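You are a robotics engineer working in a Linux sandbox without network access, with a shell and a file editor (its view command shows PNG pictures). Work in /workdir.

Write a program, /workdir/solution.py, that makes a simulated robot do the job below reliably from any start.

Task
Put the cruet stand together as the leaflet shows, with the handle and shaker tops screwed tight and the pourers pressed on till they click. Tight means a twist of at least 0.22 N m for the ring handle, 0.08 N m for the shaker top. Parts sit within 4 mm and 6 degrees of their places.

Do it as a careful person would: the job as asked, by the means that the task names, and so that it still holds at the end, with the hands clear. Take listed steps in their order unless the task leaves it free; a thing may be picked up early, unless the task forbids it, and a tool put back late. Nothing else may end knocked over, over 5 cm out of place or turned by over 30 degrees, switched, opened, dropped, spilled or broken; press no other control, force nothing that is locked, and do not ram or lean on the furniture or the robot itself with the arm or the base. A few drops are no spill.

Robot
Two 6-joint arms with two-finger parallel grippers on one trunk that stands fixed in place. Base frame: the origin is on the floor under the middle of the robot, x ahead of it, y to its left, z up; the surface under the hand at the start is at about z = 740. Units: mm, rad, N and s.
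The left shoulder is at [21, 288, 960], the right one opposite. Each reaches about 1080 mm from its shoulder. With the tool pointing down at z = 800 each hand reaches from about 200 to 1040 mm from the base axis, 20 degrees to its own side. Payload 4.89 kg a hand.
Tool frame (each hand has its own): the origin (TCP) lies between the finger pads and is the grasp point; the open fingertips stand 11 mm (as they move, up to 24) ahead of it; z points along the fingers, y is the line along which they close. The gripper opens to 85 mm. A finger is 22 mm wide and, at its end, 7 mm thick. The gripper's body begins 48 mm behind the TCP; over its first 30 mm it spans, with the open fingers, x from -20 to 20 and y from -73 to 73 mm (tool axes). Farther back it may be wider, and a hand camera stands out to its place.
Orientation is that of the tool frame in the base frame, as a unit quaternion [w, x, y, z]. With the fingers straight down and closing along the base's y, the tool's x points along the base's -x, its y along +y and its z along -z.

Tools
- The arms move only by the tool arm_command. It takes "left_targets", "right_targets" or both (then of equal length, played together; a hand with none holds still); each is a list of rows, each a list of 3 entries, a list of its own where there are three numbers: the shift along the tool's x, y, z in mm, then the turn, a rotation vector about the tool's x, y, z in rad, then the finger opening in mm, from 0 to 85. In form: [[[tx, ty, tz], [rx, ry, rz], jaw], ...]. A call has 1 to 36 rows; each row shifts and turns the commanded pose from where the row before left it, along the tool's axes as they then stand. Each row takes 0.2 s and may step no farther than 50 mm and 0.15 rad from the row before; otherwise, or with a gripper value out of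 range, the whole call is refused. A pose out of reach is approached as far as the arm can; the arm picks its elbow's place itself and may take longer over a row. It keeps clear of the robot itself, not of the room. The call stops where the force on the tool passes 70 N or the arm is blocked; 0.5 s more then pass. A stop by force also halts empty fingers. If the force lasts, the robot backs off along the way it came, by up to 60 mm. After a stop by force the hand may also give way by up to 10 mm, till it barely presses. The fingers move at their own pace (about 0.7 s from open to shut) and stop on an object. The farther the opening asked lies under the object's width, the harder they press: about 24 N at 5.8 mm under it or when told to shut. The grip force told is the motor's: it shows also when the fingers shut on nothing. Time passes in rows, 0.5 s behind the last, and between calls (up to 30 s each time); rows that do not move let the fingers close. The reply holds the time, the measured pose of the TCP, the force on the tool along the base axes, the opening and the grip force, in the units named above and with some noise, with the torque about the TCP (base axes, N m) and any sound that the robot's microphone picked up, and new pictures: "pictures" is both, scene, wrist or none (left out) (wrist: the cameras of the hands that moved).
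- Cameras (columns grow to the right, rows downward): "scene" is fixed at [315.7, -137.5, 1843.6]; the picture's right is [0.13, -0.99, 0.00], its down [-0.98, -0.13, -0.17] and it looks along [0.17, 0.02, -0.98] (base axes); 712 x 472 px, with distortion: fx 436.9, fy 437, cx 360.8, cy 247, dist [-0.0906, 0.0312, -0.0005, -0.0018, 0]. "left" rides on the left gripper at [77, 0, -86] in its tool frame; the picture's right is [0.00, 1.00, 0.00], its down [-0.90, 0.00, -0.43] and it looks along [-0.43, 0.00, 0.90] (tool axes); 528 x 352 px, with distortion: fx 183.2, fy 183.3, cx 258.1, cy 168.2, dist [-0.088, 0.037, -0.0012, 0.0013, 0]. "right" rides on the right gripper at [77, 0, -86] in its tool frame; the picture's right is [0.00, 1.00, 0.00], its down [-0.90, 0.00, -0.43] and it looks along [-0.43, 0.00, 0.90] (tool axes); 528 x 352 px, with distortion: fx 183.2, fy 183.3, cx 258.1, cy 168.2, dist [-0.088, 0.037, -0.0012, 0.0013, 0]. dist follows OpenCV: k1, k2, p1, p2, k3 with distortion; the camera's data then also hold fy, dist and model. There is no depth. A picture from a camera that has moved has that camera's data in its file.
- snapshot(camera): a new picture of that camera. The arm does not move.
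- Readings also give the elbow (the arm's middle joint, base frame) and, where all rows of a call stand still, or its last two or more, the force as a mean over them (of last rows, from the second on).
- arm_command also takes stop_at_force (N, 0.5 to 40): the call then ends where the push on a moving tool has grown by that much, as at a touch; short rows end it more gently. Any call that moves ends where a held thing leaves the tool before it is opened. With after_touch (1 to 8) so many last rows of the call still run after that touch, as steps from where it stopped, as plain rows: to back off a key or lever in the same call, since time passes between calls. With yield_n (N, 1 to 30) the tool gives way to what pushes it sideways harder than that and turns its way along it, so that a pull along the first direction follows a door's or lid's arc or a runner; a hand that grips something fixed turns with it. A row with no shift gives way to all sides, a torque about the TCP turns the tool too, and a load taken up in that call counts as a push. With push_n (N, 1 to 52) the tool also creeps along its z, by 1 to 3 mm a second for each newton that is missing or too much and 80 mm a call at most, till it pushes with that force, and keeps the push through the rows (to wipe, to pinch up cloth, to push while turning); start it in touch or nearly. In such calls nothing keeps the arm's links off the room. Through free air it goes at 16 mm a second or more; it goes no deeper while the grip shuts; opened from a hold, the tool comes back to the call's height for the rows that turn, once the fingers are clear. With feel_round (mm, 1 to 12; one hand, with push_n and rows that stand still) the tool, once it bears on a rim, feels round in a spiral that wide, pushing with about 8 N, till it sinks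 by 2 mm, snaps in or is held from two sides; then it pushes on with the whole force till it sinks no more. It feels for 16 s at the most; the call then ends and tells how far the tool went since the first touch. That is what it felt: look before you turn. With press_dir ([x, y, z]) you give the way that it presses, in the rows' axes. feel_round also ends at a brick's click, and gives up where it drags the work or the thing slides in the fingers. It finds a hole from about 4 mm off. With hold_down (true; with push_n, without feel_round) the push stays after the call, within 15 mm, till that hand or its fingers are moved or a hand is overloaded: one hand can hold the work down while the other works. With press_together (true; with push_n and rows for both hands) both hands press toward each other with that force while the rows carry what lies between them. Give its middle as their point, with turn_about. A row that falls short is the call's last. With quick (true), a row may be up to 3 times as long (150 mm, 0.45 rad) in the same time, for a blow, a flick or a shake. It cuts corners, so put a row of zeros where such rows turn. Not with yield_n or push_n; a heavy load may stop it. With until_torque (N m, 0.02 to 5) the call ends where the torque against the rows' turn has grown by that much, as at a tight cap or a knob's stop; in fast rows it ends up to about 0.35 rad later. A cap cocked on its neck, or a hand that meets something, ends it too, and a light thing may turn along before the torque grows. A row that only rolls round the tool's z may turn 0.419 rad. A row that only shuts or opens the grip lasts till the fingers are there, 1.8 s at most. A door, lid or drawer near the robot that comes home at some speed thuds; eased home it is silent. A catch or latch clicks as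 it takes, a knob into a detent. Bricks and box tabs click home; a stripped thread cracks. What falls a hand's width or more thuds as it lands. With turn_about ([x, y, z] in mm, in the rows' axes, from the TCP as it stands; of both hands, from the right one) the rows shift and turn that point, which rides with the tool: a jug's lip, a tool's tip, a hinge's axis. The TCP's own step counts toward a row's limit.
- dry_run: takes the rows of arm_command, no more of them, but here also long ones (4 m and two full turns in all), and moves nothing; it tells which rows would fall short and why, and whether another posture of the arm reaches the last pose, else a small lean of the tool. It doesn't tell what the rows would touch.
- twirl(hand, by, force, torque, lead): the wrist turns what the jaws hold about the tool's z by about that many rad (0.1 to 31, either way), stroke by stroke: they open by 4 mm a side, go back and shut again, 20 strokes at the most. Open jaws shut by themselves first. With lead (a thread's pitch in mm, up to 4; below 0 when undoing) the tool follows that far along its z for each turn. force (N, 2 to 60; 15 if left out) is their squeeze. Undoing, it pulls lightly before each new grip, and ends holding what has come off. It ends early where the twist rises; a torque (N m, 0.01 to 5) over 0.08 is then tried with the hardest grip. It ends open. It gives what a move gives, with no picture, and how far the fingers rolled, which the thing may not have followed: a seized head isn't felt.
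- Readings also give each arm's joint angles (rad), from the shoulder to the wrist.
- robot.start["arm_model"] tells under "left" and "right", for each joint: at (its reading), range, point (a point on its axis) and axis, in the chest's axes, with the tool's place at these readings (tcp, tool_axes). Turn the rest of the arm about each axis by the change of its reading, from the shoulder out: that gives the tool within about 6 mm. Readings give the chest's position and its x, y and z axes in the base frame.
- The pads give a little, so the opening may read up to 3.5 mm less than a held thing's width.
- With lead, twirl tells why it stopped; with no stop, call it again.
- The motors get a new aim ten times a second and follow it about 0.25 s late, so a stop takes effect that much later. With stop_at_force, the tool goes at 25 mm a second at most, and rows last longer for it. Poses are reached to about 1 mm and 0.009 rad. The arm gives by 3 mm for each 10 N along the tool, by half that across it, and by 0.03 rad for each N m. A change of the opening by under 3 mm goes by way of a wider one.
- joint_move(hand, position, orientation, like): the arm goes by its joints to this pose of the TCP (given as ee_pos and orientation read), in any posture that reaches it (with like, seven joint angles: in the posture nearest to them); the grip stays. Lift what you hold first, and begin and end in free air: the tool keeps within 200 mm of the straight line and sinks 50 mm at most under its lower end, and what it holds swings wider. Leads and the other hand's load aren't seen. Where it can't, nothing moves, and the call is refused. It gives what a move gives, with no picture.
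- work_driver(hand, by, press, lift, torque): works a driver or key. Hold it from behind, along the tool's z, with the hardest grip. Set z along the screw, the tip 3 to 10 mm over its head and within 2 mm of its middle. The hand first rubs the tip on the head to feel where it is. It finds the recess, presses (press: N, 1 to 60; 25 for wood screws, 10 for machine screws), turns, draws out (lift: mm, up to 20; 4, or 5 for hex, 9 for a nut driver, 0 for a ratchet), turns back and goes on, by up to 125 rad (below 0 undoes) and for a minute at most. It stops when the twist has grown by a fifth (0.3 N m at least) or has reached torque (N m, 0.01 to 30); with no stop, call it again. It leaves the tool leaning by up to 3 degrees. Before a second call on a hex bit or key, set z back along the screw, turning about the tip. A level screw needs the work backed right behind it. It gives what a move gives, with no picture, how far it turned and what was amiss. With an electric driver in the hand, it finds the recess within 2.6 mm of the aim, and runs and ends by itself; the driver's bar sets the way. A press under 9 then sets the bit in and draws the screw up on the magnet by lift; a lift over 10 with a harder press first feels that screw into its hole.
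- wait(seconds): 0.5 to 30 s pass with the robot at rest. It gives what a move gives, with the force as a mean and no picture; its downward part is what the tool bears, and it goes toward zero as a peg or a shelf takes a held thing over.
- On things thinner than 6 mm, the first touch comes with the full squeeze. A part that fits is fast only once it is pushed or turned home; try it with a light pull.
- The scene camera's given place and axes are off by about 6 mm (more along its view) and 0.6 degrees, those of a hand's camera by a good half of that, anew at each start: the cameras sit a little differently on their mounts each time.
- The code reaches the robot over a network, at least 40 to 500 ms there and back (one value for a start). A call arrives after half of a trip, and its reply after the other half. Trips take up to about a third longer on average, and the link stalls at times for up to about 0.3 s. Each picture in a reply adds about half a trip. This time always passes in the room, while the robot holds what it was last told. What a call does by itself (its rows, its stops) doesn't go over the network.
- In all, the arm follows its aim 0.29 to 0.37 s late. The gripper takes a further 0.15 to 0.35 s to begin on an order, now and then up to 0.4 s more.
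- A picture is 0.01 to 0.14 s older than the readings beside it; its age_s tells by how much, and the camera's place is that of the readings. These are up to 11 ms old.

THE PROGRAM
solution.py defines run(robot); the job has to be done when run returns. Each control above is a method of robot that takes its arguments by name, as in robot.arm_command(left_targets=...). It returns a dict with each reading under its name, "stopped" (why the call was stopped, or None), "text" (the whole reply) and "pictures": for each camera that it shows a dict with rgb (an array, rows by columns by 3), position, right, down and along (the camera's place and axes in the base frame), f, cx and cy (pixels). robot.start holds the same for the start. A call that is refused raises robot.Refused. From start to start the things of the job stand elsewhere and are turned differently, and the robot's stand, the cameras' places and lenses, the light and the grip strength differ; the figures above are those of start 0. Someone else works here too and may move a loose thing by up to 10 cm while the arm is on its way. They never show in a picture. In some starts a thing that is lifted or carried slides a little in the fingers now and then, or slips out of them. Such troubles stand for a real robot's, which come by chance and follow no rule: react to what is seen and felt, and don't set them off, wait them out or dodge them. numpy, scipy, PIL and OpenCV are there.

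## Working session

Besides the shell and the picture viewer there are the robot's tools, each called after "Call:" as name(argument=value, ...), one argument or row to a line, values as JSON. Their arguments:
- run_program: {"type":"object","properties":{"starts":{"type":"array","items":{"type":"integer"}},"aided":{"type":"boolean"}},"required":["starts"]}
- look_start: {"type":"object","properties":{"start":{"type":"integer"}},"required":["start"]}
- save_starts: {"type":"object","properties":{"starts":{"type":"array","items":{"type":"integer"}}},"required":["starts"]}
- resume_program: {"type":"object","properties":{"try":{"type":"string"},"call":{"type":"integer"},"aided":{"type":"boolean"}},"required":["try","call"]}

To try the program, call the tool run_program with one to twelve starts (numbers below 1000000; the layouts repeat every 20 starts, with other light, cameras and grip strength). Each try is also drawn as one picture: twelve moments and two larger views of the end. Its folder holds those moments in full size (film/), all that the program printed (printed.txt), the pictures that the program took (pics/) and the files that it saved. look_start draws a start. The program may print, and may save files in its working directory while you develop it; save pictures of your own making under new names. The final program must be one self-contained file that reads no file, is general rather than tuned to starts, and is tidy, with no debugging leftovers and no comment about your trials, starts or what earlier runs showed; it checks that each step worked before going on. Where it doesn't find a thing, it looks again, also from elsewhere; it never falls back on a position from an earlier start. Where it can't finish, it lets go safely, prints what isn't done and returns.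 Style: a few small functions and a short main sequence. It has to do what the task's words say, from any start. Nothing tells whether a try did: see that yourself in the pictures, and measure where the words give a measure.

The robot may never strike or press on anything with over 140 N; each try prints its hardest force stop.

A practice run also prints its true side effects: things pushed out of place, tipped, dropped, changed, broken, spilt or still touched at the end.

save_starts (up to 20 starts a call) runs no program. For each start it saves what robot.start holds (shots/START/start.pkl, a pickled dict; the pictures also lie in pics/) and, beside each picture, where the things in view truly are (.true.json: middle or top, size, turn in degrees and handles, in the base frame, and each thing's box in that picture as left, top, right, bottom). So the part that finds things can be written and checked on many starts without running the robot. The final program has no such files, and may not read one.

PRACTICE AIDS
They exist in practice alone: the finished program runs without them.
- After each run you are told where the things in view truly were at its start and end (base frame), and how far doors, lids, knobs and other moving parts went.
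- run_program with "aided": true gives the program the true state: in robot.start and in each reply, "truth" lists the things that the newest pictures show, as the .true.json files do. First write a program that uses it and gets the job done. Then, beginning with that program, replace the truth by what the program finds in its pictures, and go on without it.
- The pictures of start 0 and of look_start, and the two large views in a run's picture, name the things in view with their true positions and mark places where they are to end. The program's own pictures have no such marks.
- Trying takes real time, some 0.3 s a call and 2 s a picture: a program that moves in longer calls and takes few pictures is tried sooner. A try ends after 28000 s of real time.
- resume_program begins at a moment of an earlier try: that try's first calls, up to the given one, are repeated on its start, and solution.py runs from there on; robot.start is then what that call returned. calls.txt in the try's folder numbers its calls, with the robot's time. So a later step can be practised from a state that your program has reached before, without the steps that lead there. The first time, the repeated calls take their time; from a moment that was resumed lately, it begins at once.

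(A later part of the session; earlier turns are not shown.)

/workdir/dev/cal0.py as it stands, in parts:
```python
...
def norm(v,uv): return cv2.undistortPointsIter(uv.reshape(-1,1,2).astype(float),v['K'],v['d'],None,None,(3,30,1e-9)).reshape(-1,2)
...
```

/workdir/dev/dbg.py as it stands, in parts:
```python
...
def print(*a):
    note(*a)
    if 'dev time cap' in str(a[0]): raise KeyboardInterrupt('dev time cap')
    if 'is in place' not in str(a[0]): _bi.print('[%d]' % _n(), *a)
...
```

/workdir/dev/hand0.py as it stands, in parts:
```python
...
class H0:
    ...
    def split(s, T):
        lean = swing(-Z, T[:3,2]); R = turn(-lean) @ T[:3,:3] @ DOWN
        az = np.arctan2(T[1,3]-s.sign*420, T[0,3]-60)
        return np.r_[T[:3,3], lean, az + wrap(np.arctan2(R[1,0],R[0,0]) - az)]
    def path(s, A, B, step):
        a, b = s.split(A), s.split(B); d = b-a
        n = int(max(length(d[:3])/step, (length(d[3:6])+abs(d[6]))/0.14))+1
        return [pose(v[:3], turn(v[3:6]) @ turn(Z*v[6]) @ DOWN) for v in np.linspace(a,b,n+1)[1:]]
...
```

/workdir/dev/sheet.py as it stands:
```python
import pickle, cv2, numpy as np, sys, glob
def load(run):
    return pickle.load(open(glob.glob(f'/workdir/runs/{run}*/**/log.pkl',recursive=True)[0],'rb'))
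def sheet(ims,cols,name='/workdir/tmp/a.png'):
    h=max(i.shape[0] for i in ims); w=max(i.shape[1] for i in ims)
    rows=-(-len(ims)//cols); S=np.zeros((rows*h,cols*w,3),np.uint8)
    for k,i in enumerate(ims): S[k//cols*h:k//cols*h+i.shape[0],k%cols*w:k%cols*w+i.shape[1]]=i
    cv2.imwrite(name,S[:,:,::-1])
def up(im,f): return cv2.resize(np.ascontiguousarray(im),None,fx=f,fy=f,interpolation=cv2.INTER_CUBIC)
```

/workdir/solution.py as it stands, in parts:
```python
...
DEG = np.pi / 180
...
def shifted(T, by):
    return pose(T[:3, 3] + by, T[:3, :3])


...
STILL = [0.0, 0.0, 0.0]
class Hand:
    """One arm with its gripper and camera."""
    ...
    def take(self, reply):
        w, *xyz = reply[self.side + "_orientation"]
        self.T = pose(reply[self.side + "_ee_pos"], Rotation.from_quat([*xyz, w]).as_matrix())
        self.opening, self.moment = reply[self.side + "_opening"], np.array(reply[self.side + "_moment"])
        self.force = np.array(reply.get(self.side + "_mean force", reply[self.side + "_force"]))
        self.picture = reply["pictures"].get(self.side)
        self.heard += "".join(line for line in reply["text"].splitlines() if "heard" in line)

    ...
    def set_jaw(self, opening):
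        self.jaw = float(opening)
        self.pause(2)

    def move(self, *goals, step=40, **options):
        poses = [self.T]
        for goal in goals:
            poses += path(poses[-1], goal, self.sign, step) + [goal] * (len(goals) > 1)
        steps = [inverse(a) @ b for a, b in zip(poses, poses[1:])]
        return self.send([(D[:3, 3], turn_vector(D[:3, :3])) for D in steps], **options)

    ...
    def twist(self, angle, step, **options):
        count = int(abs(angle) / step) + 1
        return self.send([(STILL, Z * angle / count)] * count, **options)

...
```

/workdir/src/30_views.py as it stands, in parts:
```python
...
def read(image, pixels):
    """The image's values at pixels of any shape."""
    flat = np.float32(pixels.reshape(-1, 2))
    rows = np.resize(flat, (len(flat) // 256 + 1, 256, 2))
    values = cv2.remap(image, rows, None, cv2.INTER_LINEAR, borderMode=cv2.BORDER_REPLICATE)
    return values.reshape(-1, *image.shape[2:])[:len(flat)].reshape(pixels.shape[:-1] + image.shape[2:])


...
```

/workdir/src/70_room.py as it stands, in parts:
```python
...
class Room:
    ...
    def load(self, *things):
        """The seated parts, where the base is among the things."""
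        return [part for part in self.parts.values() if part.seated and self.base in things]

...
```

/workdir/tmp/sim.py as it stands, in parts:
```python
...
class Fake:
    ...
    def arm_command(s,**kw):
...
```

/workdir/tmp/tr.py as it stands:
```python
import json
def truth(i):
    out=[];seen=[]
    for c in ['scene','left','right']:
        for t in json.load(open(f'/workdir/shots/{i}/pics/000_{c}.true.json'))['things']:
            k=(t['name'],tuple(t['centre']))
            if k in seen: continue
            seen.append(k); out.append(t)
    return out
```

View /workdir/runs/029_start403/film.png

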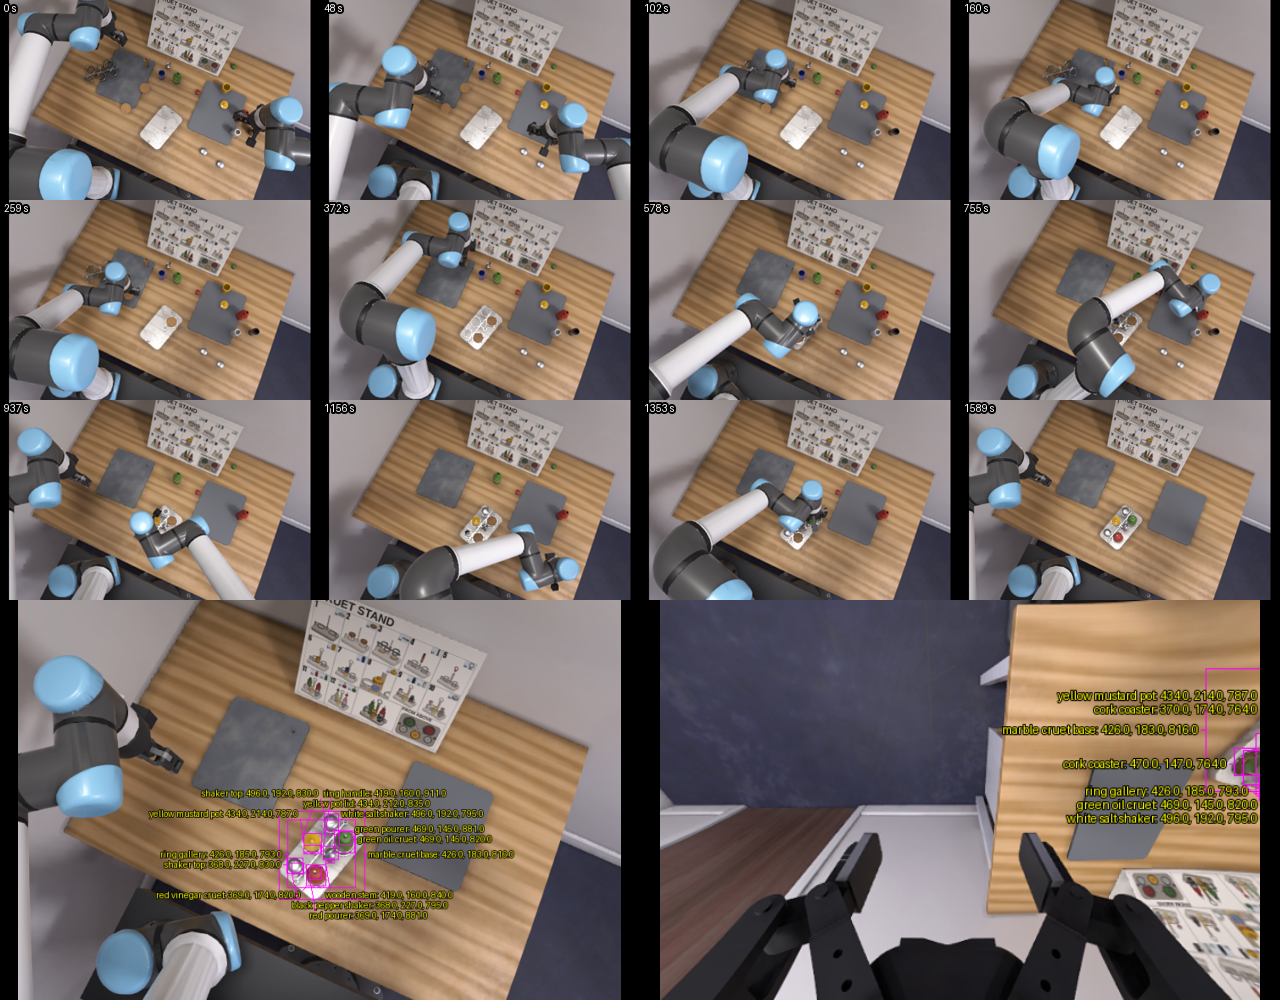

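```bash
mkdir -p /workdir/tmp; cd /workdir; cat > tmp/meas.py <<'EOF'
import numpy as np,sys
P={'ga':[(0,-1.3+0,793)],'st':[(0,24.3,840)],'co':[(-52,24.3,764),(52,24.3,764)],'gc':[(-52,24.3,820)],'rc':[(52,24.3,820)],'sa':[(-66,-26,795)],'pe':[(66,-26,795)],'po':[(0,-29.8,787)],'li':[(0,-29.8,797)],'ld':[(0,-29.8,835)],'ha':[(0,24.3,911)],'gp':[(-52,24.3,881)],'rp':[(52,24.3,881)],'to':[(-66,-26,830),(66,-26,830)]}
P['ga']=[(0,(-54.8+51.3)/2,793)]
for line in open(sys.argv[1]):
    if not line.strip(): continue
    name,rest=line.split(':'); items=[i.split() for i in rest.split(';')]
    bx,by,bh=map(float,items[0]); c,s=np.cos(np.radians(bh)),np.sin(np.radians(bh)); out=[];worst=0
    for it in items[1:]:
        k=it[0]; x,y,z=map(float,it[1:4]); l=np.array([c*(x-bx)+s*(y-by),-s*(x-bx)+c*(y-by),z])
        e=min(np.linalg.norm(l-p) for p in P[k]); worst=max(worst,e); out.append('%s %.1f'%(k,e))
        if len(it)>4: out[-1]+='/%+d°'%((float(it[4])-bh+90)%180-90)
    print(name,'worst %.1f |'%worst,' '.join(out))
EOF
cat > tmp/end029.txt <<'EOF'
400: 609 -6 -90; ga 608 -6 793 -90; st 634 -6 840; co 633 -59 764; gc 636 46 820; co 635 46 764; rc 634 -57 820; sa 583 60 795; pe 584 -71 795; po 579 -6 787; li 579 -6 797; ld 580 -7 835; ha 634 -6 911 90; gp 636 46 881; rp 634 -57 881; to 583 60 830
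401: 656 113 167; ga 656 115 793 167; st 651 90 840; co 702 78 764; gc 700 77 820; co 600 102 764; rc 600 101 820; sa 727 123 795; pe 598 154 795; po 663 142 787; li 662 141 797; ld 663 142 835; ha 651 89 911 170; gp 700 77 881; rp 600 101 881; to 727 123 830
402: 586 50 -90; ga 585 50 793 -90; st 610 50 840; co 610 -2 764; gc 611 103 820; co 611 103 764; rc 611 -2 820; sa 560 116 795; pe 560 -16 795; po 556 50 787; li 556 50 797; ld 556 50 835; ha 611 50 911 -91; gp 611 103 881; rp 611 -2 881; to 560 116 830
403: 426 183 165; ga 426 185 793 165; st 419 160 840; co 470 147 764; gc 469 145 820; co 370 174 764; rc 369 174 820; sa 496 192 795; pe 368 227 795; po 434 214 787; ld 434 212 835; ha 419 160 911 155; gp 469 145 881; rp 369 174 881; to 496 192 830; to 368 227 830
404: 625 5 -95; ga 623 5 793 -95; st 649 3 840; co 644 -49 764; gc 654 54 820; co 654 55 764; rc 645 -48 820; sa 605 73 795; pe 593 -60 795; po 596 7 787; li 595 7 797; ld 595 8 835; ha 650 3 911 -92; gp 654 54 881; rp 645 -48 881; to 593 -60 830
405: 571 108 14; ga 571 107 793 14; st 565 131 840; co 514 120 764; gc 514 119 820; co 615 145 764; rc 614 144 820; sa 513 68 795; pe 641 99 795; po 577 80 787; li 577 79 797; ld 578 80 835; ha 565 132 911 -164; gp 514 119 881; rp 614 144 881; to 513 68 830
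406: 738 90 -178; ga 738 92 793 -178; st 740 65 840; co 791 68 764; gc 791 68 820; co 687 64 764; rc 687 63 820; sa 804 119 795; pe 671 114 795; po 738 120 787; ld 737 121 835; ha 739 66 911 -178; gp 791 68 881; rp 687 63 881; to 671 114 830; to 804 119 830
407: 569 91 -88; ga 566 91 793 -88; st 594 92 840; co 595 40 764; gc 590 144 820; co 592 144 764; rc 595 41 820; sa 541 156 795; pe 543 24 795; po 537 89 787; li 538 90 797; ld 539 90 835; ha 593 92 911 -79; gp 590 144 881; rp 595 41 881; to 541 156 830
408: 638 9 -90; ga 636 9 793 -91; st 662 8 840; co 662 -43 764; gc 662 60 820; co 663 61 764; rc 661 -44 820; sa 613 75 795; pe 610 -57 795; po 608 9 787; li 608 9 797; ld 608 9 835; ha 663 9 911 -89; gp 662 60 881; rp 661 -44 881; to 610 -57 830
409: 504 -5 -86; ga 502 -5 793 -86; st 529 -4 840; co 525 48 764; gc 525 48 820; co 532 -55 764; rc 531 -56 820; sa 474 58 795; pe 482 -73 795; po 474 -7 787; li 474 -8 797; ld 474 -8 835; ha 529 -3 911 -88; gp 525 48 881; rp 531 -56 881; to 474 58 830
410: 736 150 -90; ga 735 151 793 -90; st 760 150 840; co 760 98 764; gc 761 203 820; co 761 202 764; rc 760 98 820; sa 710 216 795; pe 710 85 795; po 706 151 787; li 706 151 797; ld 706 152 835; ha 761 150 911 84; gp 761 203 881; rp 760 98 881; to 710 216 830
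411: 596 143 -93; ga 594 143 793 -93; st 621 142 840; co 623 194 764; gc 623 193 820; co 618 90 764; rc 619 90 820; sa 573 211 795; pe 566 79 795; po 567 145 787; li 567 144 797; ld 567 145 835; ha 621 142 911 -94; gp 623 193 881; rp 619 90 881; to 566 79 830
EOF
python3 tmp/meas.py tmp/end029.txt; cat dev/dbg.py; cat dev/rec.py; cat dev/tools.py
```

```text
400 worst 2.7 | ga 0.8/+0° st 0.7 co 1.0 gc 2.7 co 1.7 rc 1.2 sa 0.0 pe 1.4 po 0.2 li 0.2 ld 1.3 ha 0.7/+0° gp 2.7 rp 1.2 to 0.0
401 worst 1.4 | ga 0.5/+0° st 0.8 co 0.9 gc 1.4 co 1.0 rc 0.1 sa 1.0 pe 0.9 po 0.3 li 1.3 ld 0.3 ha 0.6/+3° gp 1.4 rp 0.1 to 1.0
402 worst 1.2 | ga 0.8/+0° st 0.3 co 0.3 gc 1.2 co 1.2 rc 0.7 sa 0.0 pe 0.0 po 0.2 li 0.2 ld 0.2 ha 0.7/-1° gp 1.2 rp 0.7 to 0.0
403 worst 2.2 | ga 0.5/+0° st 0.9 co 0.9 gc 1.4 co 1.1 rc 1.1 sa 1.1 pe 2.1 po 2.2 ld 0.4 ha 0.9/-10° gp 1.4 rp 1.1 to 1.1 to 2.1
404 worst 1.6 | ga 0.3/+0° st 0.2 co 0.7 gc 0.7 co 0.4 rc 1.0 sa 0.1 pe 1.6 po 0.9 li 0.7 ld 0.5 ha 0.8/+3° gp 0.7 rp 1.0 to 1.6
405 worst 1.6 | ga 0.8/+0° st 0.6 co 1.2 gc 0.7 co 1.0 rc 1.6 sa 1.2 pe 0.4 po 1.5 li 1.2 ld 0.9 ha 0.4/+2° gp 0.7 rp 1.6 to 1.2
406 worst 1.4 | ga 0.3/+0° st 1.4 co 0.5 gc 0.5 co 0.2 rc 0.9 sa 1.2 pe 0.3 po 1.1 ld 1.2 ha 0.3/+0° gp 0.5 rp 0.9 to 0.3 to 1.2
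407 worst 2.4 | ga 1.3/+0° st 0.7 co 0.2 gc 1.5 co 0.6 rc 1.1 sa 0.3 pe 2.3 po 2.4 li 1.2 ld 0.2 ha 0.3/+9° gp 1.5 rp 1.1 to 0.3
408 worst 2.0 | ga 0.2/-1° st 1.0 co 0.3 gc 1.0 co 0.7 rc 1.6 sa 1.0 pe 2.0 po 0.2 li 0.2 ld 0.2 ha 0.7/+1° gp 1.0 rp 1.6 to 2.0
409 worst 1.2 | ga 0.3/+0° st 1.0 co 0.7 gc 0.7 co 0.2 rc 1.2 sa 1.2 pe 0.8 po 0.3 li 1.0 ld 1.0 ha 0.8/-2° gp 0.7 rp 1.2 to 1.2
410 worst 2.0 | ga 1.2/+0° st 0.3 co 0.3 gc 1.2 co 0.7 rc 0.3 sa 0.0 pe 1.0 po 1.0 li 1.0 ld 2.0 ha 0.7/-6° gp 1.2 rp 0.3 to 0.0
411 worst 1.5 | ga 0.3/+0° st 0.8 co 0.3 gc 0.7 co 0.5 rc 1.5 sa 0.9 pe 0.8 po 0.9 li 0.9 ld 0.9 ha 0.8/-1° gp 0.7 rp 1.5 to 0.8


# ---- development only: trace to debug.txt and keep the room's state at each step
import builtins as _bi, time as _tm
DUMP = {'states': {}, 'fits': []}
_dbg = open('debug.txt', 'w')
def _n(): return len(REC.log) - 1
def note(*a):
    _bi.print('[%d %.0fs]' % (_n(), REC.log[-1][2].get('time', 0)), *a, file=_dbg); _dbg.flush()
def print(*a):
    note(*a)
    if 'dev time cap' in str(a[0]): raise KeyboardInterrupt('dev time cap')
    if 'is in place' not in str(a[0]): _bi.print('[%d]' % _n(), *a)
def _f(v, d=1): return np.round(np.array(v, float), d).tolist()
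def _all(room): return (room.base, *room.boards, *room.parts.values())
def _state(room):
    return dict(T=[None if t.T is None else t.T.tolist() for t in _all(room)], seated=[p.seated for p in room.parts.values()],
                hands=[(h.mount.tolist(), np.array(h.gain).tolist(), h.jaw) for h in room.hands], area=room.area.tolist(),
                leaflet=(room.leaflet.T.tolist(), float(room.leaflet.shape.half[0] * 2)),
                active=room.active.side, measured=room.measured_by and room.measured_by.side)
def _load(room, st):
    for t, T in zip(_all(room), st['T']): t.T = None if T is None else np.array(T)
    for p, s in zip(room.parts.values(), st['seated']): p.seated, p.tight = s, s and p.name != st['at']
    for h, (m, g, j) in zip(room.hands, st['hands']): h.mount, h.gain, h.jaw = np.array(m), np.array(g), j
    side = {h.side: h for h in room.hands}
    room.active, room.measured_by = side[st['active']], side.get(st['measured'])
    room.walls = [Thing("trunk", Shape(Slab((380, 380, 1600), 150)), T=np.eye(4))]
    g = globals(); a, b = g['find_leaflet'], g['find_table']
    g['find_leaflet'] = lambda v, p: np.array(st['leaflet'][0])
    g['find_table'] = lambda v: np.array(st['area']); room.find = lambda *a: True
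    room.map_out([], None); del room.find
    g['find_leaflet'], g['find_table'] = a, b
def _truth(thing):
    for _, _, r in REC.log[::-1][:12]:
        ts = [t for t in r.get('truth') or [] if 'centre' in t] if not isinstance(r.get('truth'), dict) else r['truth'].get('things', [])
        ts = [t for t in ts if length(np.array(t['centre']) - thing.middle) < 12]
        if ts:
            t = min(ts, key=lambda t: length(np.array(t['centre']) - thing.middle))
            return 'err %s tilt %s' % (_f(thing.middle - t['centre']), t['tilt'])
    return ''
def _wrap(owner, name, before=None, after=None):
    old = owner[name] if isinstance(owner, dict) else getattr(owner, name)
    def new(*a, **k):
        if before: before(*a, **k)
        t0 = _tm.process_time(); r = old(*a, **k)
        if after: after(r, *a, **k)
        if _tm.process_time() - t0 > 20 and name not in ('bring', 'fasten', 'survey'): note(name, 'cpu %.0f' % (_tm.process_time() - t0))
        return r
    owner.__setitem__(name, new) if isinstance(owner, dict) else setattr(owner, name, new)
_G = globals()
_T0 = _tm.time()
def _snap(room, part):
    if _tm.time() - _T0 > 5000: raise Trouble('dev time cap')
    DUMP['states'][_n()] = dict(_state(room), at=part.name); note('--', part.name, 'seated' * part.seated)
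_wrap(_G, 'bring', _snap); _wrap(_G, 'fasten', _snap)
def _plan(room, part, p):
    note('pick', part.name, _f(part.middle), 'lean %.0f' % (lean_of(part.T) / DEG), p.hand.side, 'tilt %.0f w%d/%d' % (np.degrees(np.arccos(min(1, -p.hold[2, 2]))), p.grip.width, p.opening))
_wrap(_G, 'pick_up', _plan, lambda r, room, part, p: note('  picked', r, 'opening', p.hand.opening))
def _conf(r, room, thing, views):
    note('  confirm', thing.name, r, _f(thing.middle), 'lean %.1f' % (lean_of(thing.T) / DEG), 'merit', [_f(merit(thing, thing.T, [v], room.things(thing)), 2) for v in views], _truth(thing))
    DUMP['fits'].append((_n(), thing.name, thing.T))
_wrap(Room, 'confirm', None, _conf)
_wrap(Room, 'find', None, lambda r, room, wanted, *a: note('  find', r, [(t.name, None if t.T is None else (_f(t.middle, 0), round(lean_of(t.T) / DEG))) for t in wanted]))
def _ms(r, room, hand, fresh=()):
    for p in fresh: note('  stand', p.name, 'off', _f(apply(inverse(room.base.T), p.T[:3, 3]) - p.place), 'amiss' * (p in r), _truth(p))
_wrap(Room, 'measure_stand', None, _ms)
_wrap(_G, 'lower', None, lambda r, hand, seat: note('  lowered', _f((hand.T - tool_at(hand, seat, hand.part.thread))[:3, 3]), 'F', _f(hand.force)))
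def _held(tag):
    def f(*a):
        hand = a[-2]; t = Thing(hand.part.name, hand.part.shape, T=hand.T @ inverse(hand.plan.hold))
        DUMP['fits'].append((_n(), tag + ' ' + t.name, t.T))
        if tag == 'before' or not np.allclose(t.T, DUMP['fits'][-2][2]): note('  ' + tag, _truth(t), 'lean %.1f' % (lean_of(t.T) / DEG))
    return f
_wrap(_G, 'check_hold', _held('before'), _held('held'))
_wrap(_G, 'twist_reaches', None, lambda r, hand, t: note('  twist', r, _f(hand.moment, 2)))
_wrap(_G, 'press_and_turn', None, lambda r, *a: note('  press_and_turn', r, [x[2][a[1].side + '_moment'][2] for x in REC.log[-10:-2]]))
_wrap(_G, 'free_rolls', None, lambda r, *a: note('  rolls', _f(r)))
if 'STATE' in _G:
    Room.survey = lambda room: _load(room, STATE)
    _hi = Hand.__init__
    def _init(s, robot, side):
        robot.start['pictures'].setdefault(side, dict(position=[0, 0, 0], right=X, down=Y, along=Z)); _hi(s, robot, side)
    Hand.__init__ = _init


# ---- development only: record every reply
import pickle as _pk, time as _tm, traceback as _tb
class _Rec:
    def __init__(s, robot):
        s._r = robot; s.start = robot.start; s.Refused = robot.Refused; s.log = [('start', {}, robot.start)]
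    def __getattr__(s, name):
        f = getattr(s._r, name)
        def g(**kw):
            r = f(**kw); s.log.append((name, kw, r)); return r
        return g
_run = run
def run(robot):
    rec = _Rec(robot); t0 = _tm.time(); globals()['REC'] = rec
    try:
        _run(rec)
    finally:
        _pk.dump(rec.log, open('log.pkl', 'wb')); _pk.dump(globals().get('DUMP'), open('dump.pkl', 'wb'))
        print('real %.0f s, cpu %.0f s, %d calls' % (_tm.time() - t0, _tm.process_time(), len(rec.log)))
import sys, glob, pickle, json, time, os
sys.path.insert(0,'/workdir/dev'); sys.path.insert(0,'/workdir/tmp')
from sheet import sheet, up
from tr import truth
for _f in sorted(glob.glob('/workdir/src/*.py')): exec(compile(open(_f).read(),_f,'exec'))
np.set_printoptions(precision=2, suppress=True, linewidth=200)
def loadlog(run):
    L=pickle.load(open(glob.glob(f'/workdir/runs/{run}/log.pkl')[0],'rb'))
    return [x[2] if isinstance(x,tuple) else x for x in L]
def toolpose(r,s):
    q=r[s+'_orientation']; return pose(r[s+'_ee_pos'],Rotation.from_quat([*q[1:],q[0]]).as_matrix())
_a=np.arctan2(.4305,.9026)
NOM=pose([77,0,-86],np.array([[0,1,0],[-np.cos(_a),0,-np.sin(_a)],[-np.sin(_a),0,np.cos(_a)]]).T)
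def logviews(run,mounts=None):
    V=[]
    for i,r in enumerate(loadlog(run)):
        if 'left_orientation' in r: last=r
        for s in ('left','right'):
            if s in r.get('pictures',{}):
                v=View(r['pictures'][s],toolpose(last,s),last[s+'_opening'],NOM if mounts is None else mounts[s]); v.side=s; v.i=i; V.append(v)
    return V
X0={'left':[-1.299,3.571,1.893,-0.13,0.075,0.073],'right':[0.039,3.841,-4.305,0.095,0.002,-0.165]}
M0={s:NOM@pose(x[:3],turn(np.array(x[3:])*DEG)) for s,x in X0.items()}
def overlay(v,shape,T,others=(),size=300,pad=1.25,more=(),gamma=.75):
    c=apply(T,shape.middle); uv=v.project(c); r=max(12,shape.reach*pad/v.pixel_size(c)*1.1); f=size/2/r
    A=np.array([[f,0,size/2-f*uv[0]],[0,f,size/2-f*uv[1]]])
    im=cv2.warpAffine(np.ascontiguousarray(v.rgb),A,(size,size),flags=cv2.INTER_CUBIC); im=(255*(im/255.)**gamma).astype(np.uint8)
    for k,(sh,t) in enumerate([(shape,T),*more]):
        P,_=seen_edges(sh,t,v,others)
        for p in v.project(P)*f+A[:,2]: cv2.circle(im,(int(p[0]*16),int(p[1]*16)),14,[(255,0,255),(0,255,255)][k>0],-1,cv2.LINE_AA,4)
    return im
SH={'marble cruet base':BASE,'ring gallery':GALLERY,'wooden stem':STEM,'cork coaster':COASTER,'green oil cruet':CRUET,'red vinegar cruet':CRUET,'white salt shaker':SHAKER,'black pepper shaker':SHAKER,'yellow mustard pot':POT,'blue pot liner':LINER,'yellow pot lid':LID,'ring handle':HANDLE,'green pourer':POURER,'red pourer':POURER,'shaker top':TOP}
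def truepose(t):
    sh=SH[t['name']]; R=turn(Z*t['yaw']*DEG)
    return pose(np.array(t['centre'])-R@sh.middle,R)
def survey(n):
    C=pickle.load(open('/workdir/tmp/cal.pkl','rb'))[n]
    V=logviews(f'004_start{n}',{s:C[s][0] for s in C}); G={s:colour_gain([v for v in V if v.side==s]) for s in C}; out=[]
    for v in V: w=View(v.picture,v.tool,v.opening,C[v.side][0],G[v.side]); w.side=v.side; out.append(w)
    return out
def crop(v,c,r,size=260):
    c=np.array(c,float); uv=v.project(c); f=size/2/(r/v.pixel_size(c)); A=np.array([[f,0,size/2-f*uv[0]],[0,f,size/2-f*uv[1]]])
    return cv2.warpAffine(np.ascontiguousarray(v.rgb),A,(size,size),flags=cv2.INTER_CUBIC)[::-1,::-1]
def nearest(V,c,k):
    c=np.array(c,float); return sorted([v for v in V if v.shows(c[None])[0]],key=lambda v:length(v.eye-c))[:k]
def rawlog(run): return pickle.load(open(f'/workdir/runs/{run}/log.pkl','rb'))
def dump(run): return pickle.load(open(f'/workdir/runs/{run}/dump.pkl','rb'))
def calls(run,a,b,L=None):
    L=L or rawlog(run)
    for i in range(a,b+1):
        n,kw,r=L[i]; s='left' if 'left_targets' in kw else 'right'; rows=kw[s+'_targets']
        o={k:(np.round(v,1).tolist() if k=='press_dir' else v) for k,v in kw.items() if 'targets' not in k}
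        print(i,s[0],len(rows),'j%.0f'%rows[-1][2],o or '',r[s+'_ee_pos'],'roll %.2f'%roll_of(toolpose(r,s),1 if s=='left' else -1),'F',r[s+'_force'],'M',r[s+'_moment'],'o',r[s+'_opening'],(r['stopped'] or '')[28:80].replace('the commanded pose',''),*[l for l in r['text'].splitlines() if 'heard' in l])
def runview(run,i,L=None,D=None):
    L=L or rawlog(run); st=next(iter((D or dump(run))['states'].values())); r=L[i][2]
    s=[k for k in ('left','right') if k in r['pictures']][0]; m,g,_=st['hands'][s=='right']
    v=View(r['pictures'][s],toolpose(r,s),r[s+'_opening'],np.array(m),np.array(g)); v.truth=r.get('truth'); v.side=s; return v
def runsurvey(run,L=None,D=None):
    L=L or rawlog(run); D=D or dump(run); n=min(D['states']); return [runview(run,k,L,D) for k in range(1,n+1) if L[k][2]['pictures']]
def stateroom(run,call=None,L=None,D=None):
    L=L or rawlog(run); D=D or dump(run); st=D['states'][max(k for k in D['states'] if k<=call) if call else min(D['states'])]
    room=Room(type('F',(),dict(start=L[0][2]))()); room.leaflet.T=np.array(st['leaflet'][0]); room.area=np.array(st['area'])
    middle, size = room.area.mean(0), room.area[1] - room.area[0]
    room.walls=[Thing("trunk", Shape(Slab((380, 380, 1600), 150)), T=np.eye(4)),Thing("table", Shape(Slab((*size + 10, 40))), "wood", pose([*middle, TABLE - 40])),
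                       Thing("wall", Shape(Slab((2000, 200, 2000))), T=pose([800, room.area[1, 1] + 108, 0])),Thing("wall", Shape(Slab((200, 2000, 2000))), T=pose([room.area[1, 0] + 108, 0, 0]))]
    for t,T in zip((room.base,*room.boards,*room.parts.values()),st['T']): t.T=None if T is None else np.array(T)
    for p,s in zip(room.parts.values(),st['seated']): p.seated=s
    return room
```

```bash
cd /workdir; ls dev; ls runs/029_start403/pics | sed -n '1,6p;100,104p'; cat runs/029_start403/pics/$(ls runs/029_start403/pics | grep json | sed -n 50p); cat tmp/sheet.py dev/sheet.py 2>/dev/null | head -30; for s in 403 407 410; do ls runs/029_start$s/pics | grep png | sed 's/_left.png/l/;s/_right.png/r/' | tr '\n' ' '; echo; done
```

```text
cal0.py
cork.py
dbg.py
ed.py
ex1.py
ex10.py
ex11.py
ex12.py
ex2.py
ex3.py
ex4.py
ex5.py
ex6.py
ex7.py
ex8.py
ex9.py
exlib.py
final.py
flip.py
geo.py
hand0.py
handle.py
rec.py
res.py
sheet.py
tools.py
000_left.json
000_left.png
000_right.json
000_right.png
000_scene.json
000_scene.png
190_left.png
193_left.json
193_left.png
198_left.json
198_left.png
{"position": [674.3, 462.3, 958.7], "right": [0.955, 0.2967, 0.0056], "down": [0.2649, -0.8609, 0.4345], "along": [0.1336, -0.4135, -0.9007], "f": 183.2, "cx": 258.1, "cy": 168.2, "fy": 183.3, "dist": [-0.088, 0.037, -0.0012, 0.0013, 0], "model": "radial", "age_s": 0.037}import pickle, cv2, numpy as np, sys, glob
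def load(run):
    return pickle.load(open(glob.glob(f'/workdir/runs/{run}*/**/log.pkl',recursive=True)[0],'rb'))
def sheet(ims,cols,name='/workdir/tmp/a.png'):
    h=max(i.shape[0] for i in ims); w=max(i.shape[1] for i in ims)
    rows=-(-len(ims)//cols); S=np.zeros((rows*h,cols*w,3),np.uint8)
    for k,i in enumerate(ims): S[k//cols*h:k//cols*h+i.shape[0],k%cols*w:k%cols*w+i.shape[1]]=i
    cv2.imwrite(name,S[:,:,::-1])
def up(im,f): return cv2.resize(np.ascontiguousarray(im),None,fx=f,fy=f,interpolation=cv2.INTER_CUBIC)
000l 000r 000_scene.png 005l 007l 010l 012l 015l 017l 020l 022l 025l 031r 033r 036r 038r 041r 044r 046r 049r 051r 057l 061l 070l 073l 081l 084l 086l 090l 096l 099l 107l 110l 114r 117r 125r 128r 136l 139l 146l 149l 155l 158l 160l 163l 170l 172l 185l 187l 190l 193l 198l 201l 210l 212l 215l 218l 223l 226l 233l 235l 289l 291l 293l 296l 304l 306l 312l 315l 317l 320l 325l 327l 335l 337l 339l 343l 349l 351l 357l 359l 362l 365l 372l 374l 381l 383l 386r 388r 390r 394r 401r 403r 409r 411r 414r 416r 418r 421l 423l 425l 428l 434l 436l 443l 445l 502l 504l 506l 510l 516l 518l 526l 528l 570l 572l 574l 577l 584l 586l 594l 596l 599r 601r 603r 606r 611r 614r 621r 623r 625r 628r 633r 635r 641r 644r 647l 649l 651l 654l 659l 661l 667l 670l 
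000l 000r 000_scene.png 005l 007l 010l 013l 015l 018l 020l 023l 026l 032r 035r 037r 040r 042r 045r 047r 050r 053r 060l 063l 065l 069l 077l 080l 088l 090l 093l 096l 098l 101l 103l 106l 108l 111l 113l 115l 119r 122r 124r 127r 129r 131r 134r 136r 140l 142l 145l 148l 155l 157l 164l 166l 168l 172l 183l 185l 195l 197l 200l 203l 210l 213l 226l 228l 230l 234l 241l 243l 253l 255l 313l 316l 318l 321l 327l 329l 338l 340l 343r 345r 348r 352r 359r 361r 372r 374r 376r 379r 387r 389r 398r 400r 402r 405r 412r 414r 421r 423r 425r 429r 435r 437r 443r 445r 447r 452r 457r 459r 467r 469r 473l 475l 522l 525l 528r 530r 532r 535r 541r 543r 552r 554r 600r 602r 604r 608r 618r 620r 622r 624r 626r 628r 630r 632r 636r 644r 646r 653l 655l 657l 660l 668l 670l 676l 678l 681r 683r 685r 688r 694r 696r 702r 704r 706r 709r 716r 718r 726r 729r 731r 735r 741r 743r 749r 751r 
000l 000r 000_scene.png 005l 007l 010l 013l 015l 018l 020l 023l 026l 032r 035r 037r 040r 042r 045r 047r 050r 053r 059l 065l 073l 075l 083l 085l 088l 092l 102l 104l 112l 115l 117l 121l 129l 131l 138l 142l 150l 152l 162l 164l 167l 169l 171l 175l 181l 183l 190l 194l 206l 208l 210l 212l 215l 217l 219l 225l 227l 229l 232l 234l 236l 239l 247l 249l 262l 264l 267l 270l 276l 278l 288l 290l 293l 296l 302l 304l 312l 314l 325l 327l 337l 339l 349l 352l 402l 404l 407r 410r 418r 421r 428l 431l 433l 435l 438l 440l 443l 449l 451l 459l 461l 464r 466r 468r 471r 482r 484r 486r 488r 490r 492r 495r 502r 504r 513r 515r 518l 521l 523l 527l 533l 535l 542l 544l 546l 550l 556l 558l 564l 566l 568l 572l 580l 582l 588l 590l 592l 595l 603l 605l 612l 614l 661l 663l 667r 670r 676r 678r 685l 688l 694l 696l 705l 707l 752l 754l 756l 759l 766l 768l 777l 779l 781l 784l 792l 794l 801l 803l 806l 809l 815l 817l 824l 826l 828l 831l 840l 842l 850l 852l 
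```

```bash
cd /workdir; cat > tmp/pc.py <<'EOF'
import sys,glob,json,cv2,numpy as np
sys.path.insert(0,'/workdir/dev'); from sheet import sheet
def pic(run,n):
    f=glob.glob(f'/workdir/runs/{run}/pics/{n:03d}_*.png')[0]; return cv2.imread(f)[:,:,::-1], json.load(open(f[:-3]+'json'))
def proj(j,p):
    d=np.array(p,float)-j['position']; x,y,z=d@j['right'],d@j['down'],d@j['along']; x/=z;y/=z; r=x*x+y*y; g=1+r*(j['dist'][0]+j['dist'][1]*r)
    return np.array([x*g*j['f']+j['cx'],y*g*j['fy']+j['cy']]),np.linalg.norm(d)/j['f']
def cr(run,n,p,r=45,size=300):
    im,j=pic(run,n)
    if p is None: uv,ps=np.array([j['cx'],j['cy']+50]),0.7
    else: uv,ps=proj(j,p)
    f=size/2/(r/ps); A=np.array([[f,0,size/2-f*uv[0]],[0,f,size/2-f*uv[1]]])
    o=cv2.warpAffine(np.ascontiguousarray(im),A,(size,size),flags=cv2.INTER_CUBIC); cv2.putText(o,f'{run[-3:]}:{n}',(3,14),0,.45,(255,255,0),1); return o
EOF
python3 - <<'EOF'
exec(open('/workdir/tmp/pc.py').read())
ims=[]
for run,h,e,ns in (('029_start403',[740,285,768],[419,160,915],(215,218,223,226,233,235,289,291)),('029_start407',[423,247,768],[593,92,915],(230,234,241,243,253,255,313,316))):
    for k,n in enumerate(ns): ims.append(cr(run,n,h if k<2 else None if k<4 else e,45 if not 2<=k<4 else 70))
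sheet(ims,4)
EOF
```

```text
(no output)
```

View /workdir/tmp/a.png

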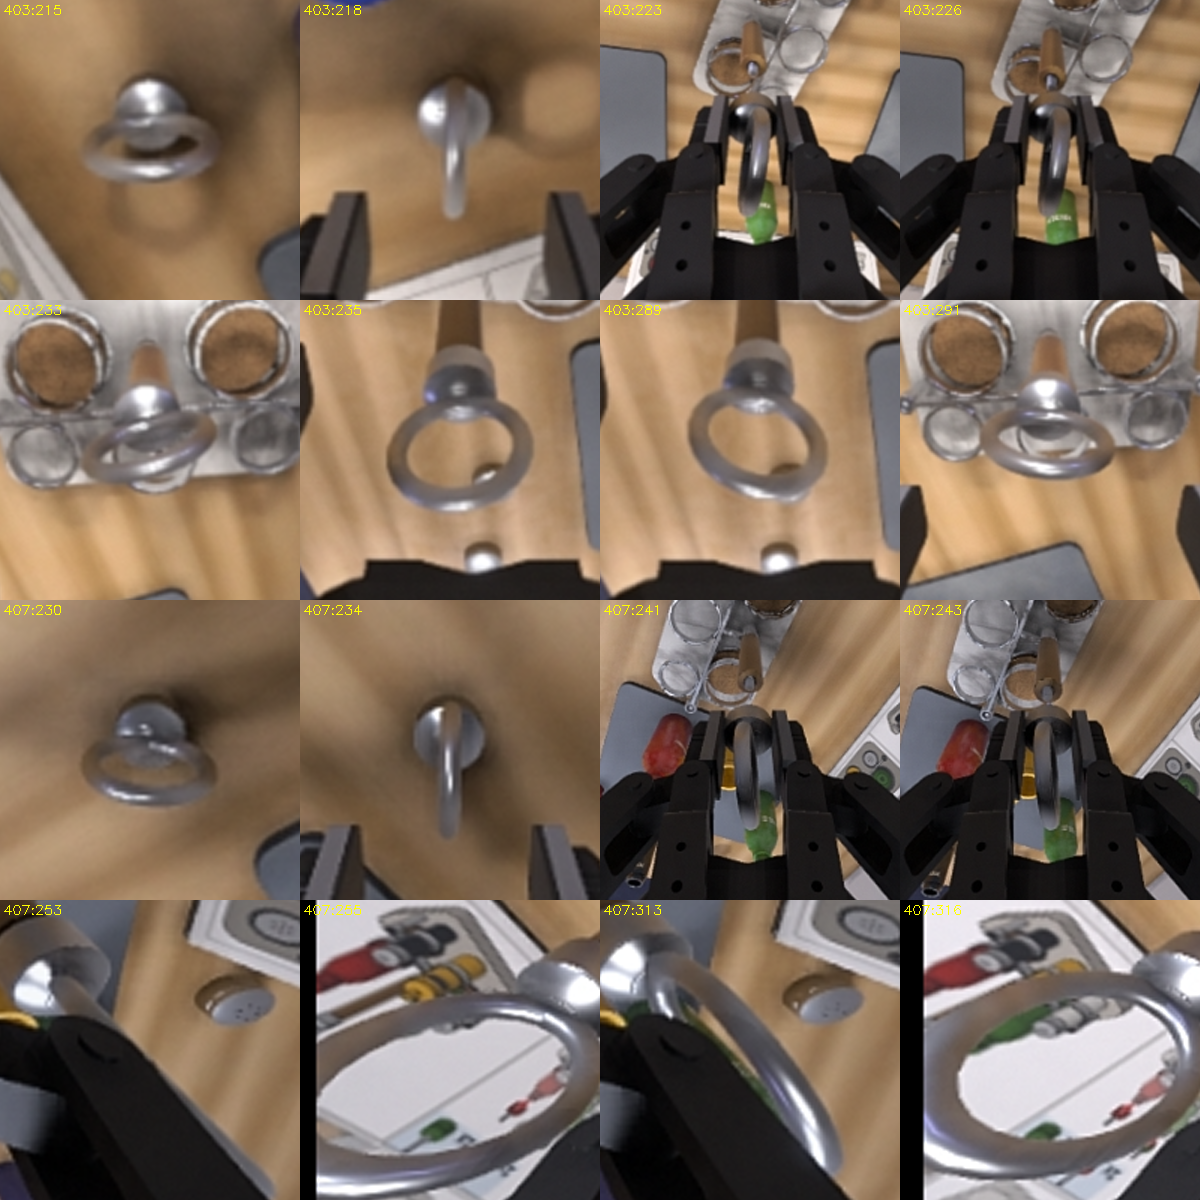

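```bash
cd /workdir; python3 - <<'EOF'
exec(open('/workdir/tmp/pc.py').read())
ims=[]
run='029_start410'
for n in (293,296): ims.append(cr(run,n,[851,170,768]))
for n in (302,304): ims.append(cr(run,n,None,70))
for n in (312,314,325,327,337,339,349,352,402,404,407,410): ims.append(cr(run,n,[761,150,915],55))
sheet(ims,4)
EOF
sed -n '300,356p' runs/029_start410/calls.txt | awk '{printf "%s:%s ",$1,$2}'; cat dev/res.py dev/handle.py; cat tmp/tr.sh
```

```text
300:801.7 301:808.4 302:809.6 303:818.5 304:819.7 305:821.7 306:824.7 307:827.1 308:833.5 309:836.0 310:839.2 311:840.4 312:841.6 313:843.9 314:849.5 315:851.7 316:854.9 317:857.1 318:862.8 319:865.0 320:868.2 321:870.2 322:875.9 323:878.1 324:881.3 325:883.5 326:889.1 327:891.4 328:894.6 329:895.8 330:897.8 331:903.4 332:905.6 333:908.9 334:910.1 335:912.5 336:918.1 337:920.4 338:923.6 339:925.6 340:930.6 341:932.4 342:933.6 343:934.8 344:936.0 345:937.3 346:939.1 347:941.1 348:944.0 349:946.2 350:952.9 351:954.1 352:960.0 353:965.5 354:966.7 355:968.9 356:973.6 # res.py RUN CALL: writes tmp/state.py for resuming (lists the moments without CALL)
import sys, pickle
S=pickle.load(open(f'/workdir/runs/{sys.argv[1]}/dump.pkl','rb'))['states']
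if len(sys.argv)<3: print({k:v['at'] for k,v in S.items()})
else: open('/workdir/tmp/state.py','w').write('\nSTATE = '+repr(S[int(sys.argv[2])])+'\n')


# ---- development only: stop after the handle; in most starts push it over first
def to_do(room): return [p for p in list(room.parts.values())[:5] if not p.done]
_plan_step, _seen = plan_step, []
def plan_step(room, part):
    mode = int(abs(REC.start['left_ee_pos'][0]) * 10) % 3
    if part.shape is HANDLE and not _seen and lean_of(part.T) < 0.2 and mode:
        _seen.append(1); hand = room.nearest_hand(part.middle); room.use(hand); opts = []
        if not room.make_sure(part, [room.look(hand, part.middle, r) for r in (-1, 1)]): room.find_again(part)
        for s in (-1, 1):
            for k in (0, np.pi):
                way = s * part.T[:3, 1]; T = part.T @ spin(k) @ grip_at(pose(Z * 48), 0, 0, 0)
                a, b = shifted(T, -way * 22), shifted(T, way * 25)
                c = risk(a, 0, hand.sign, room.obstacles(), 40) + risk(b, 0, hand.sign, room.obstacles(part), 40)
                opts.append((c - clearance(room.loose(part) + [room.base, room.leaflet], (part.middle + way * 45)[None])[0] / 30, a, b))
        c, a, b = min(opts, key=lambda o: o[0])
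        if c < np.inf:
            hand.travel(shifted(a, Z * 50), room.obstacles(), 3); hand.set_jaw(0); hand.move(a, step=8); hand.move(b, step=4, stop_at_force=10)
            hand.move(shifted(hand.T, Z * 60), step=12); hand.set_jaw(60); print('PUSHED mode', mode); room.find_again(part)
    if part.shape is HANDLE and len(_seen) == 1 and mode == 2 and lean_of(part.T) > 1:
        if set_aside(room, part):
            if lean_of(part.T) < 1: _seen.append(1)
            return None
    return _plan_step(room, part)
#!/bin/bash
# tr.sh RUN FROM TO
awk -v a=$2 -v b=$3 '{n=substr($1,2)+0; if(n>=a&&n<=b) print}' runs/$1/debug.txt | grep -v "is in place\|rolls\|\] -- " | sed 's/ [0-9]*s\]/]/; s/, /,/g; s/\.0\([],]\)/\1/g' | cut -c1-${4:-170}
```

View /workdir/tmp/a.png

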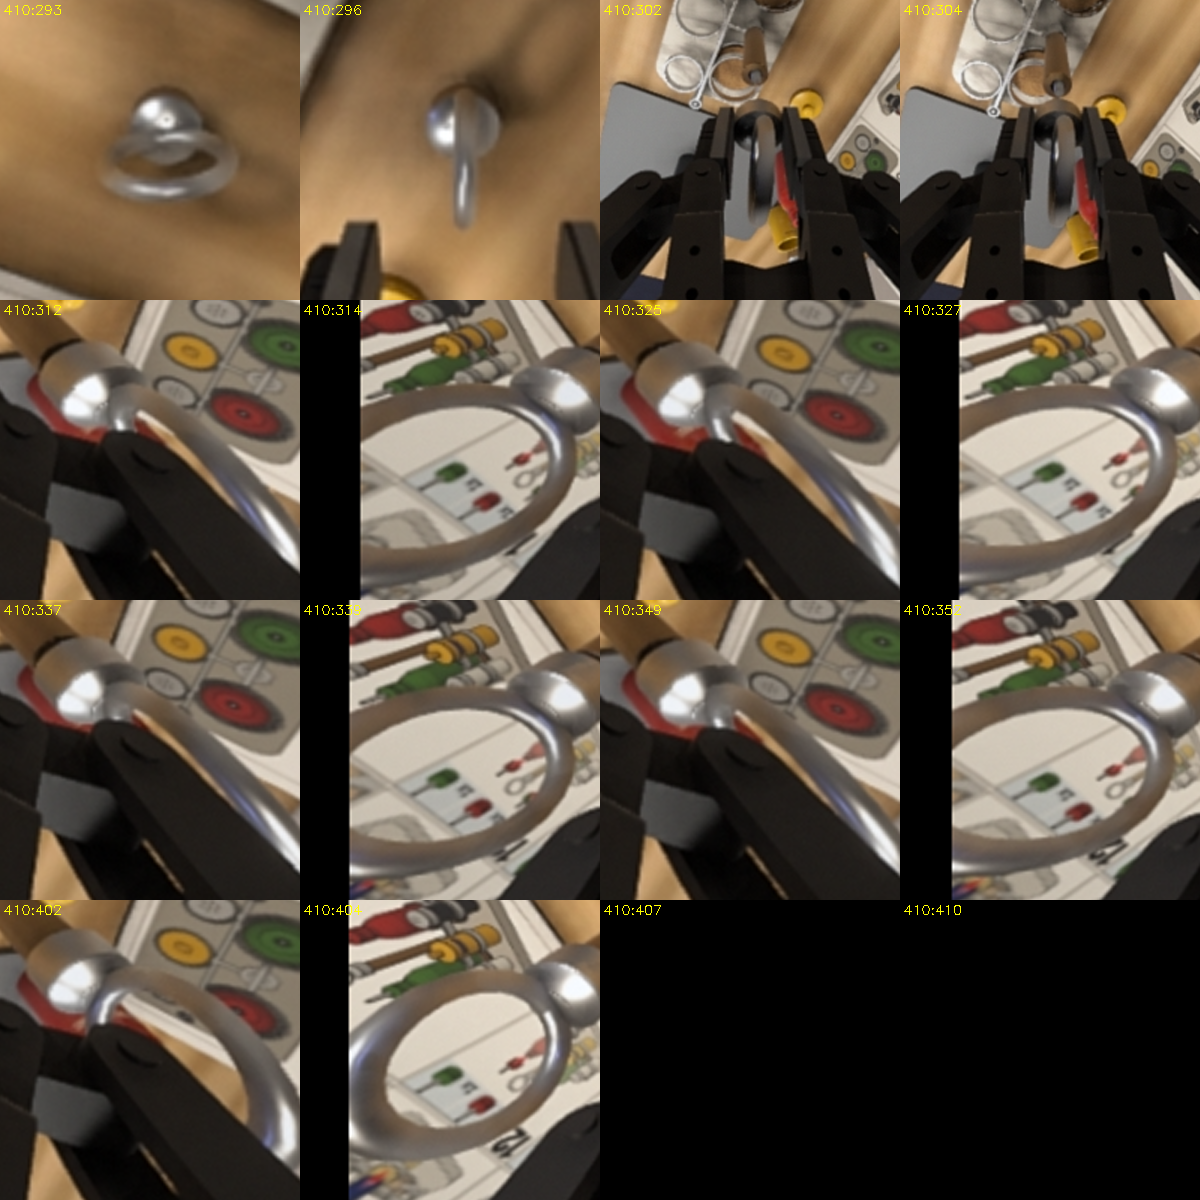

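```bash
cd /workdir; cat > dev/ex13.py <<'EOF'


def run(robot):
    for s in ('left', 'right'):
        robot.start['pictures'].setdefault(s, dict(position=[0, 0, 0], right=X, down=Y, along=Z))
    hand = Hand(robot, 'left'); hand.jaw = hand.opening
    def state(tag):
        r = robot.arm_command(left_targets=[[STILL, STILL, hand.jaw]] * 3, pictures='both'); hand.take(r)
        ts = {t['name']: t for t in r['truth']}; h = ts.get('ring handle'); b = ts.get('marble cruet base')
        head = np.degrees(np.arctan2(hand.T[1, 0], hand.T[0, 0]))
        print(tag, 'tcp', np.round(hand.T[:3, 3], 1), 'head %.1f roll %.2f' % (head, hand.roll), 'open', hand.opening, 'F', hand.force, 'M', hand.moment, '| ring', h and (h['centre'], h['yaw'], h['tilt']), 'base', b and b['yaw'])
        return h, head
    h, head = state('start')
    hand.set_jaw(0); state('closed'); state('closed')
    hand.set_jaw(40); h, head = state('open')
    d = ((h['yaw'] - head + 90) % 180 - 90) * DEG
    hand.twist(-d, 0.14); state('aligned')
    hand.set_jaw(0); state('closed')
    for k in range(3):
        hand.twist(-0.15, 0.05, until_torque=0.1); state('ccw')
    print(hand.move(shifted(hand.T, Z * 3), step=1, stop_at_force=5)); state('lift')
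    print(hand.move(shifted(hand.T, Z * 4), step=1, stop_at_force=5)); state('lift')
EOF
cat src/*.py dev/ex13.py > solution.py; python3 -m py_compile solution.py
```

```text
(no output)
```

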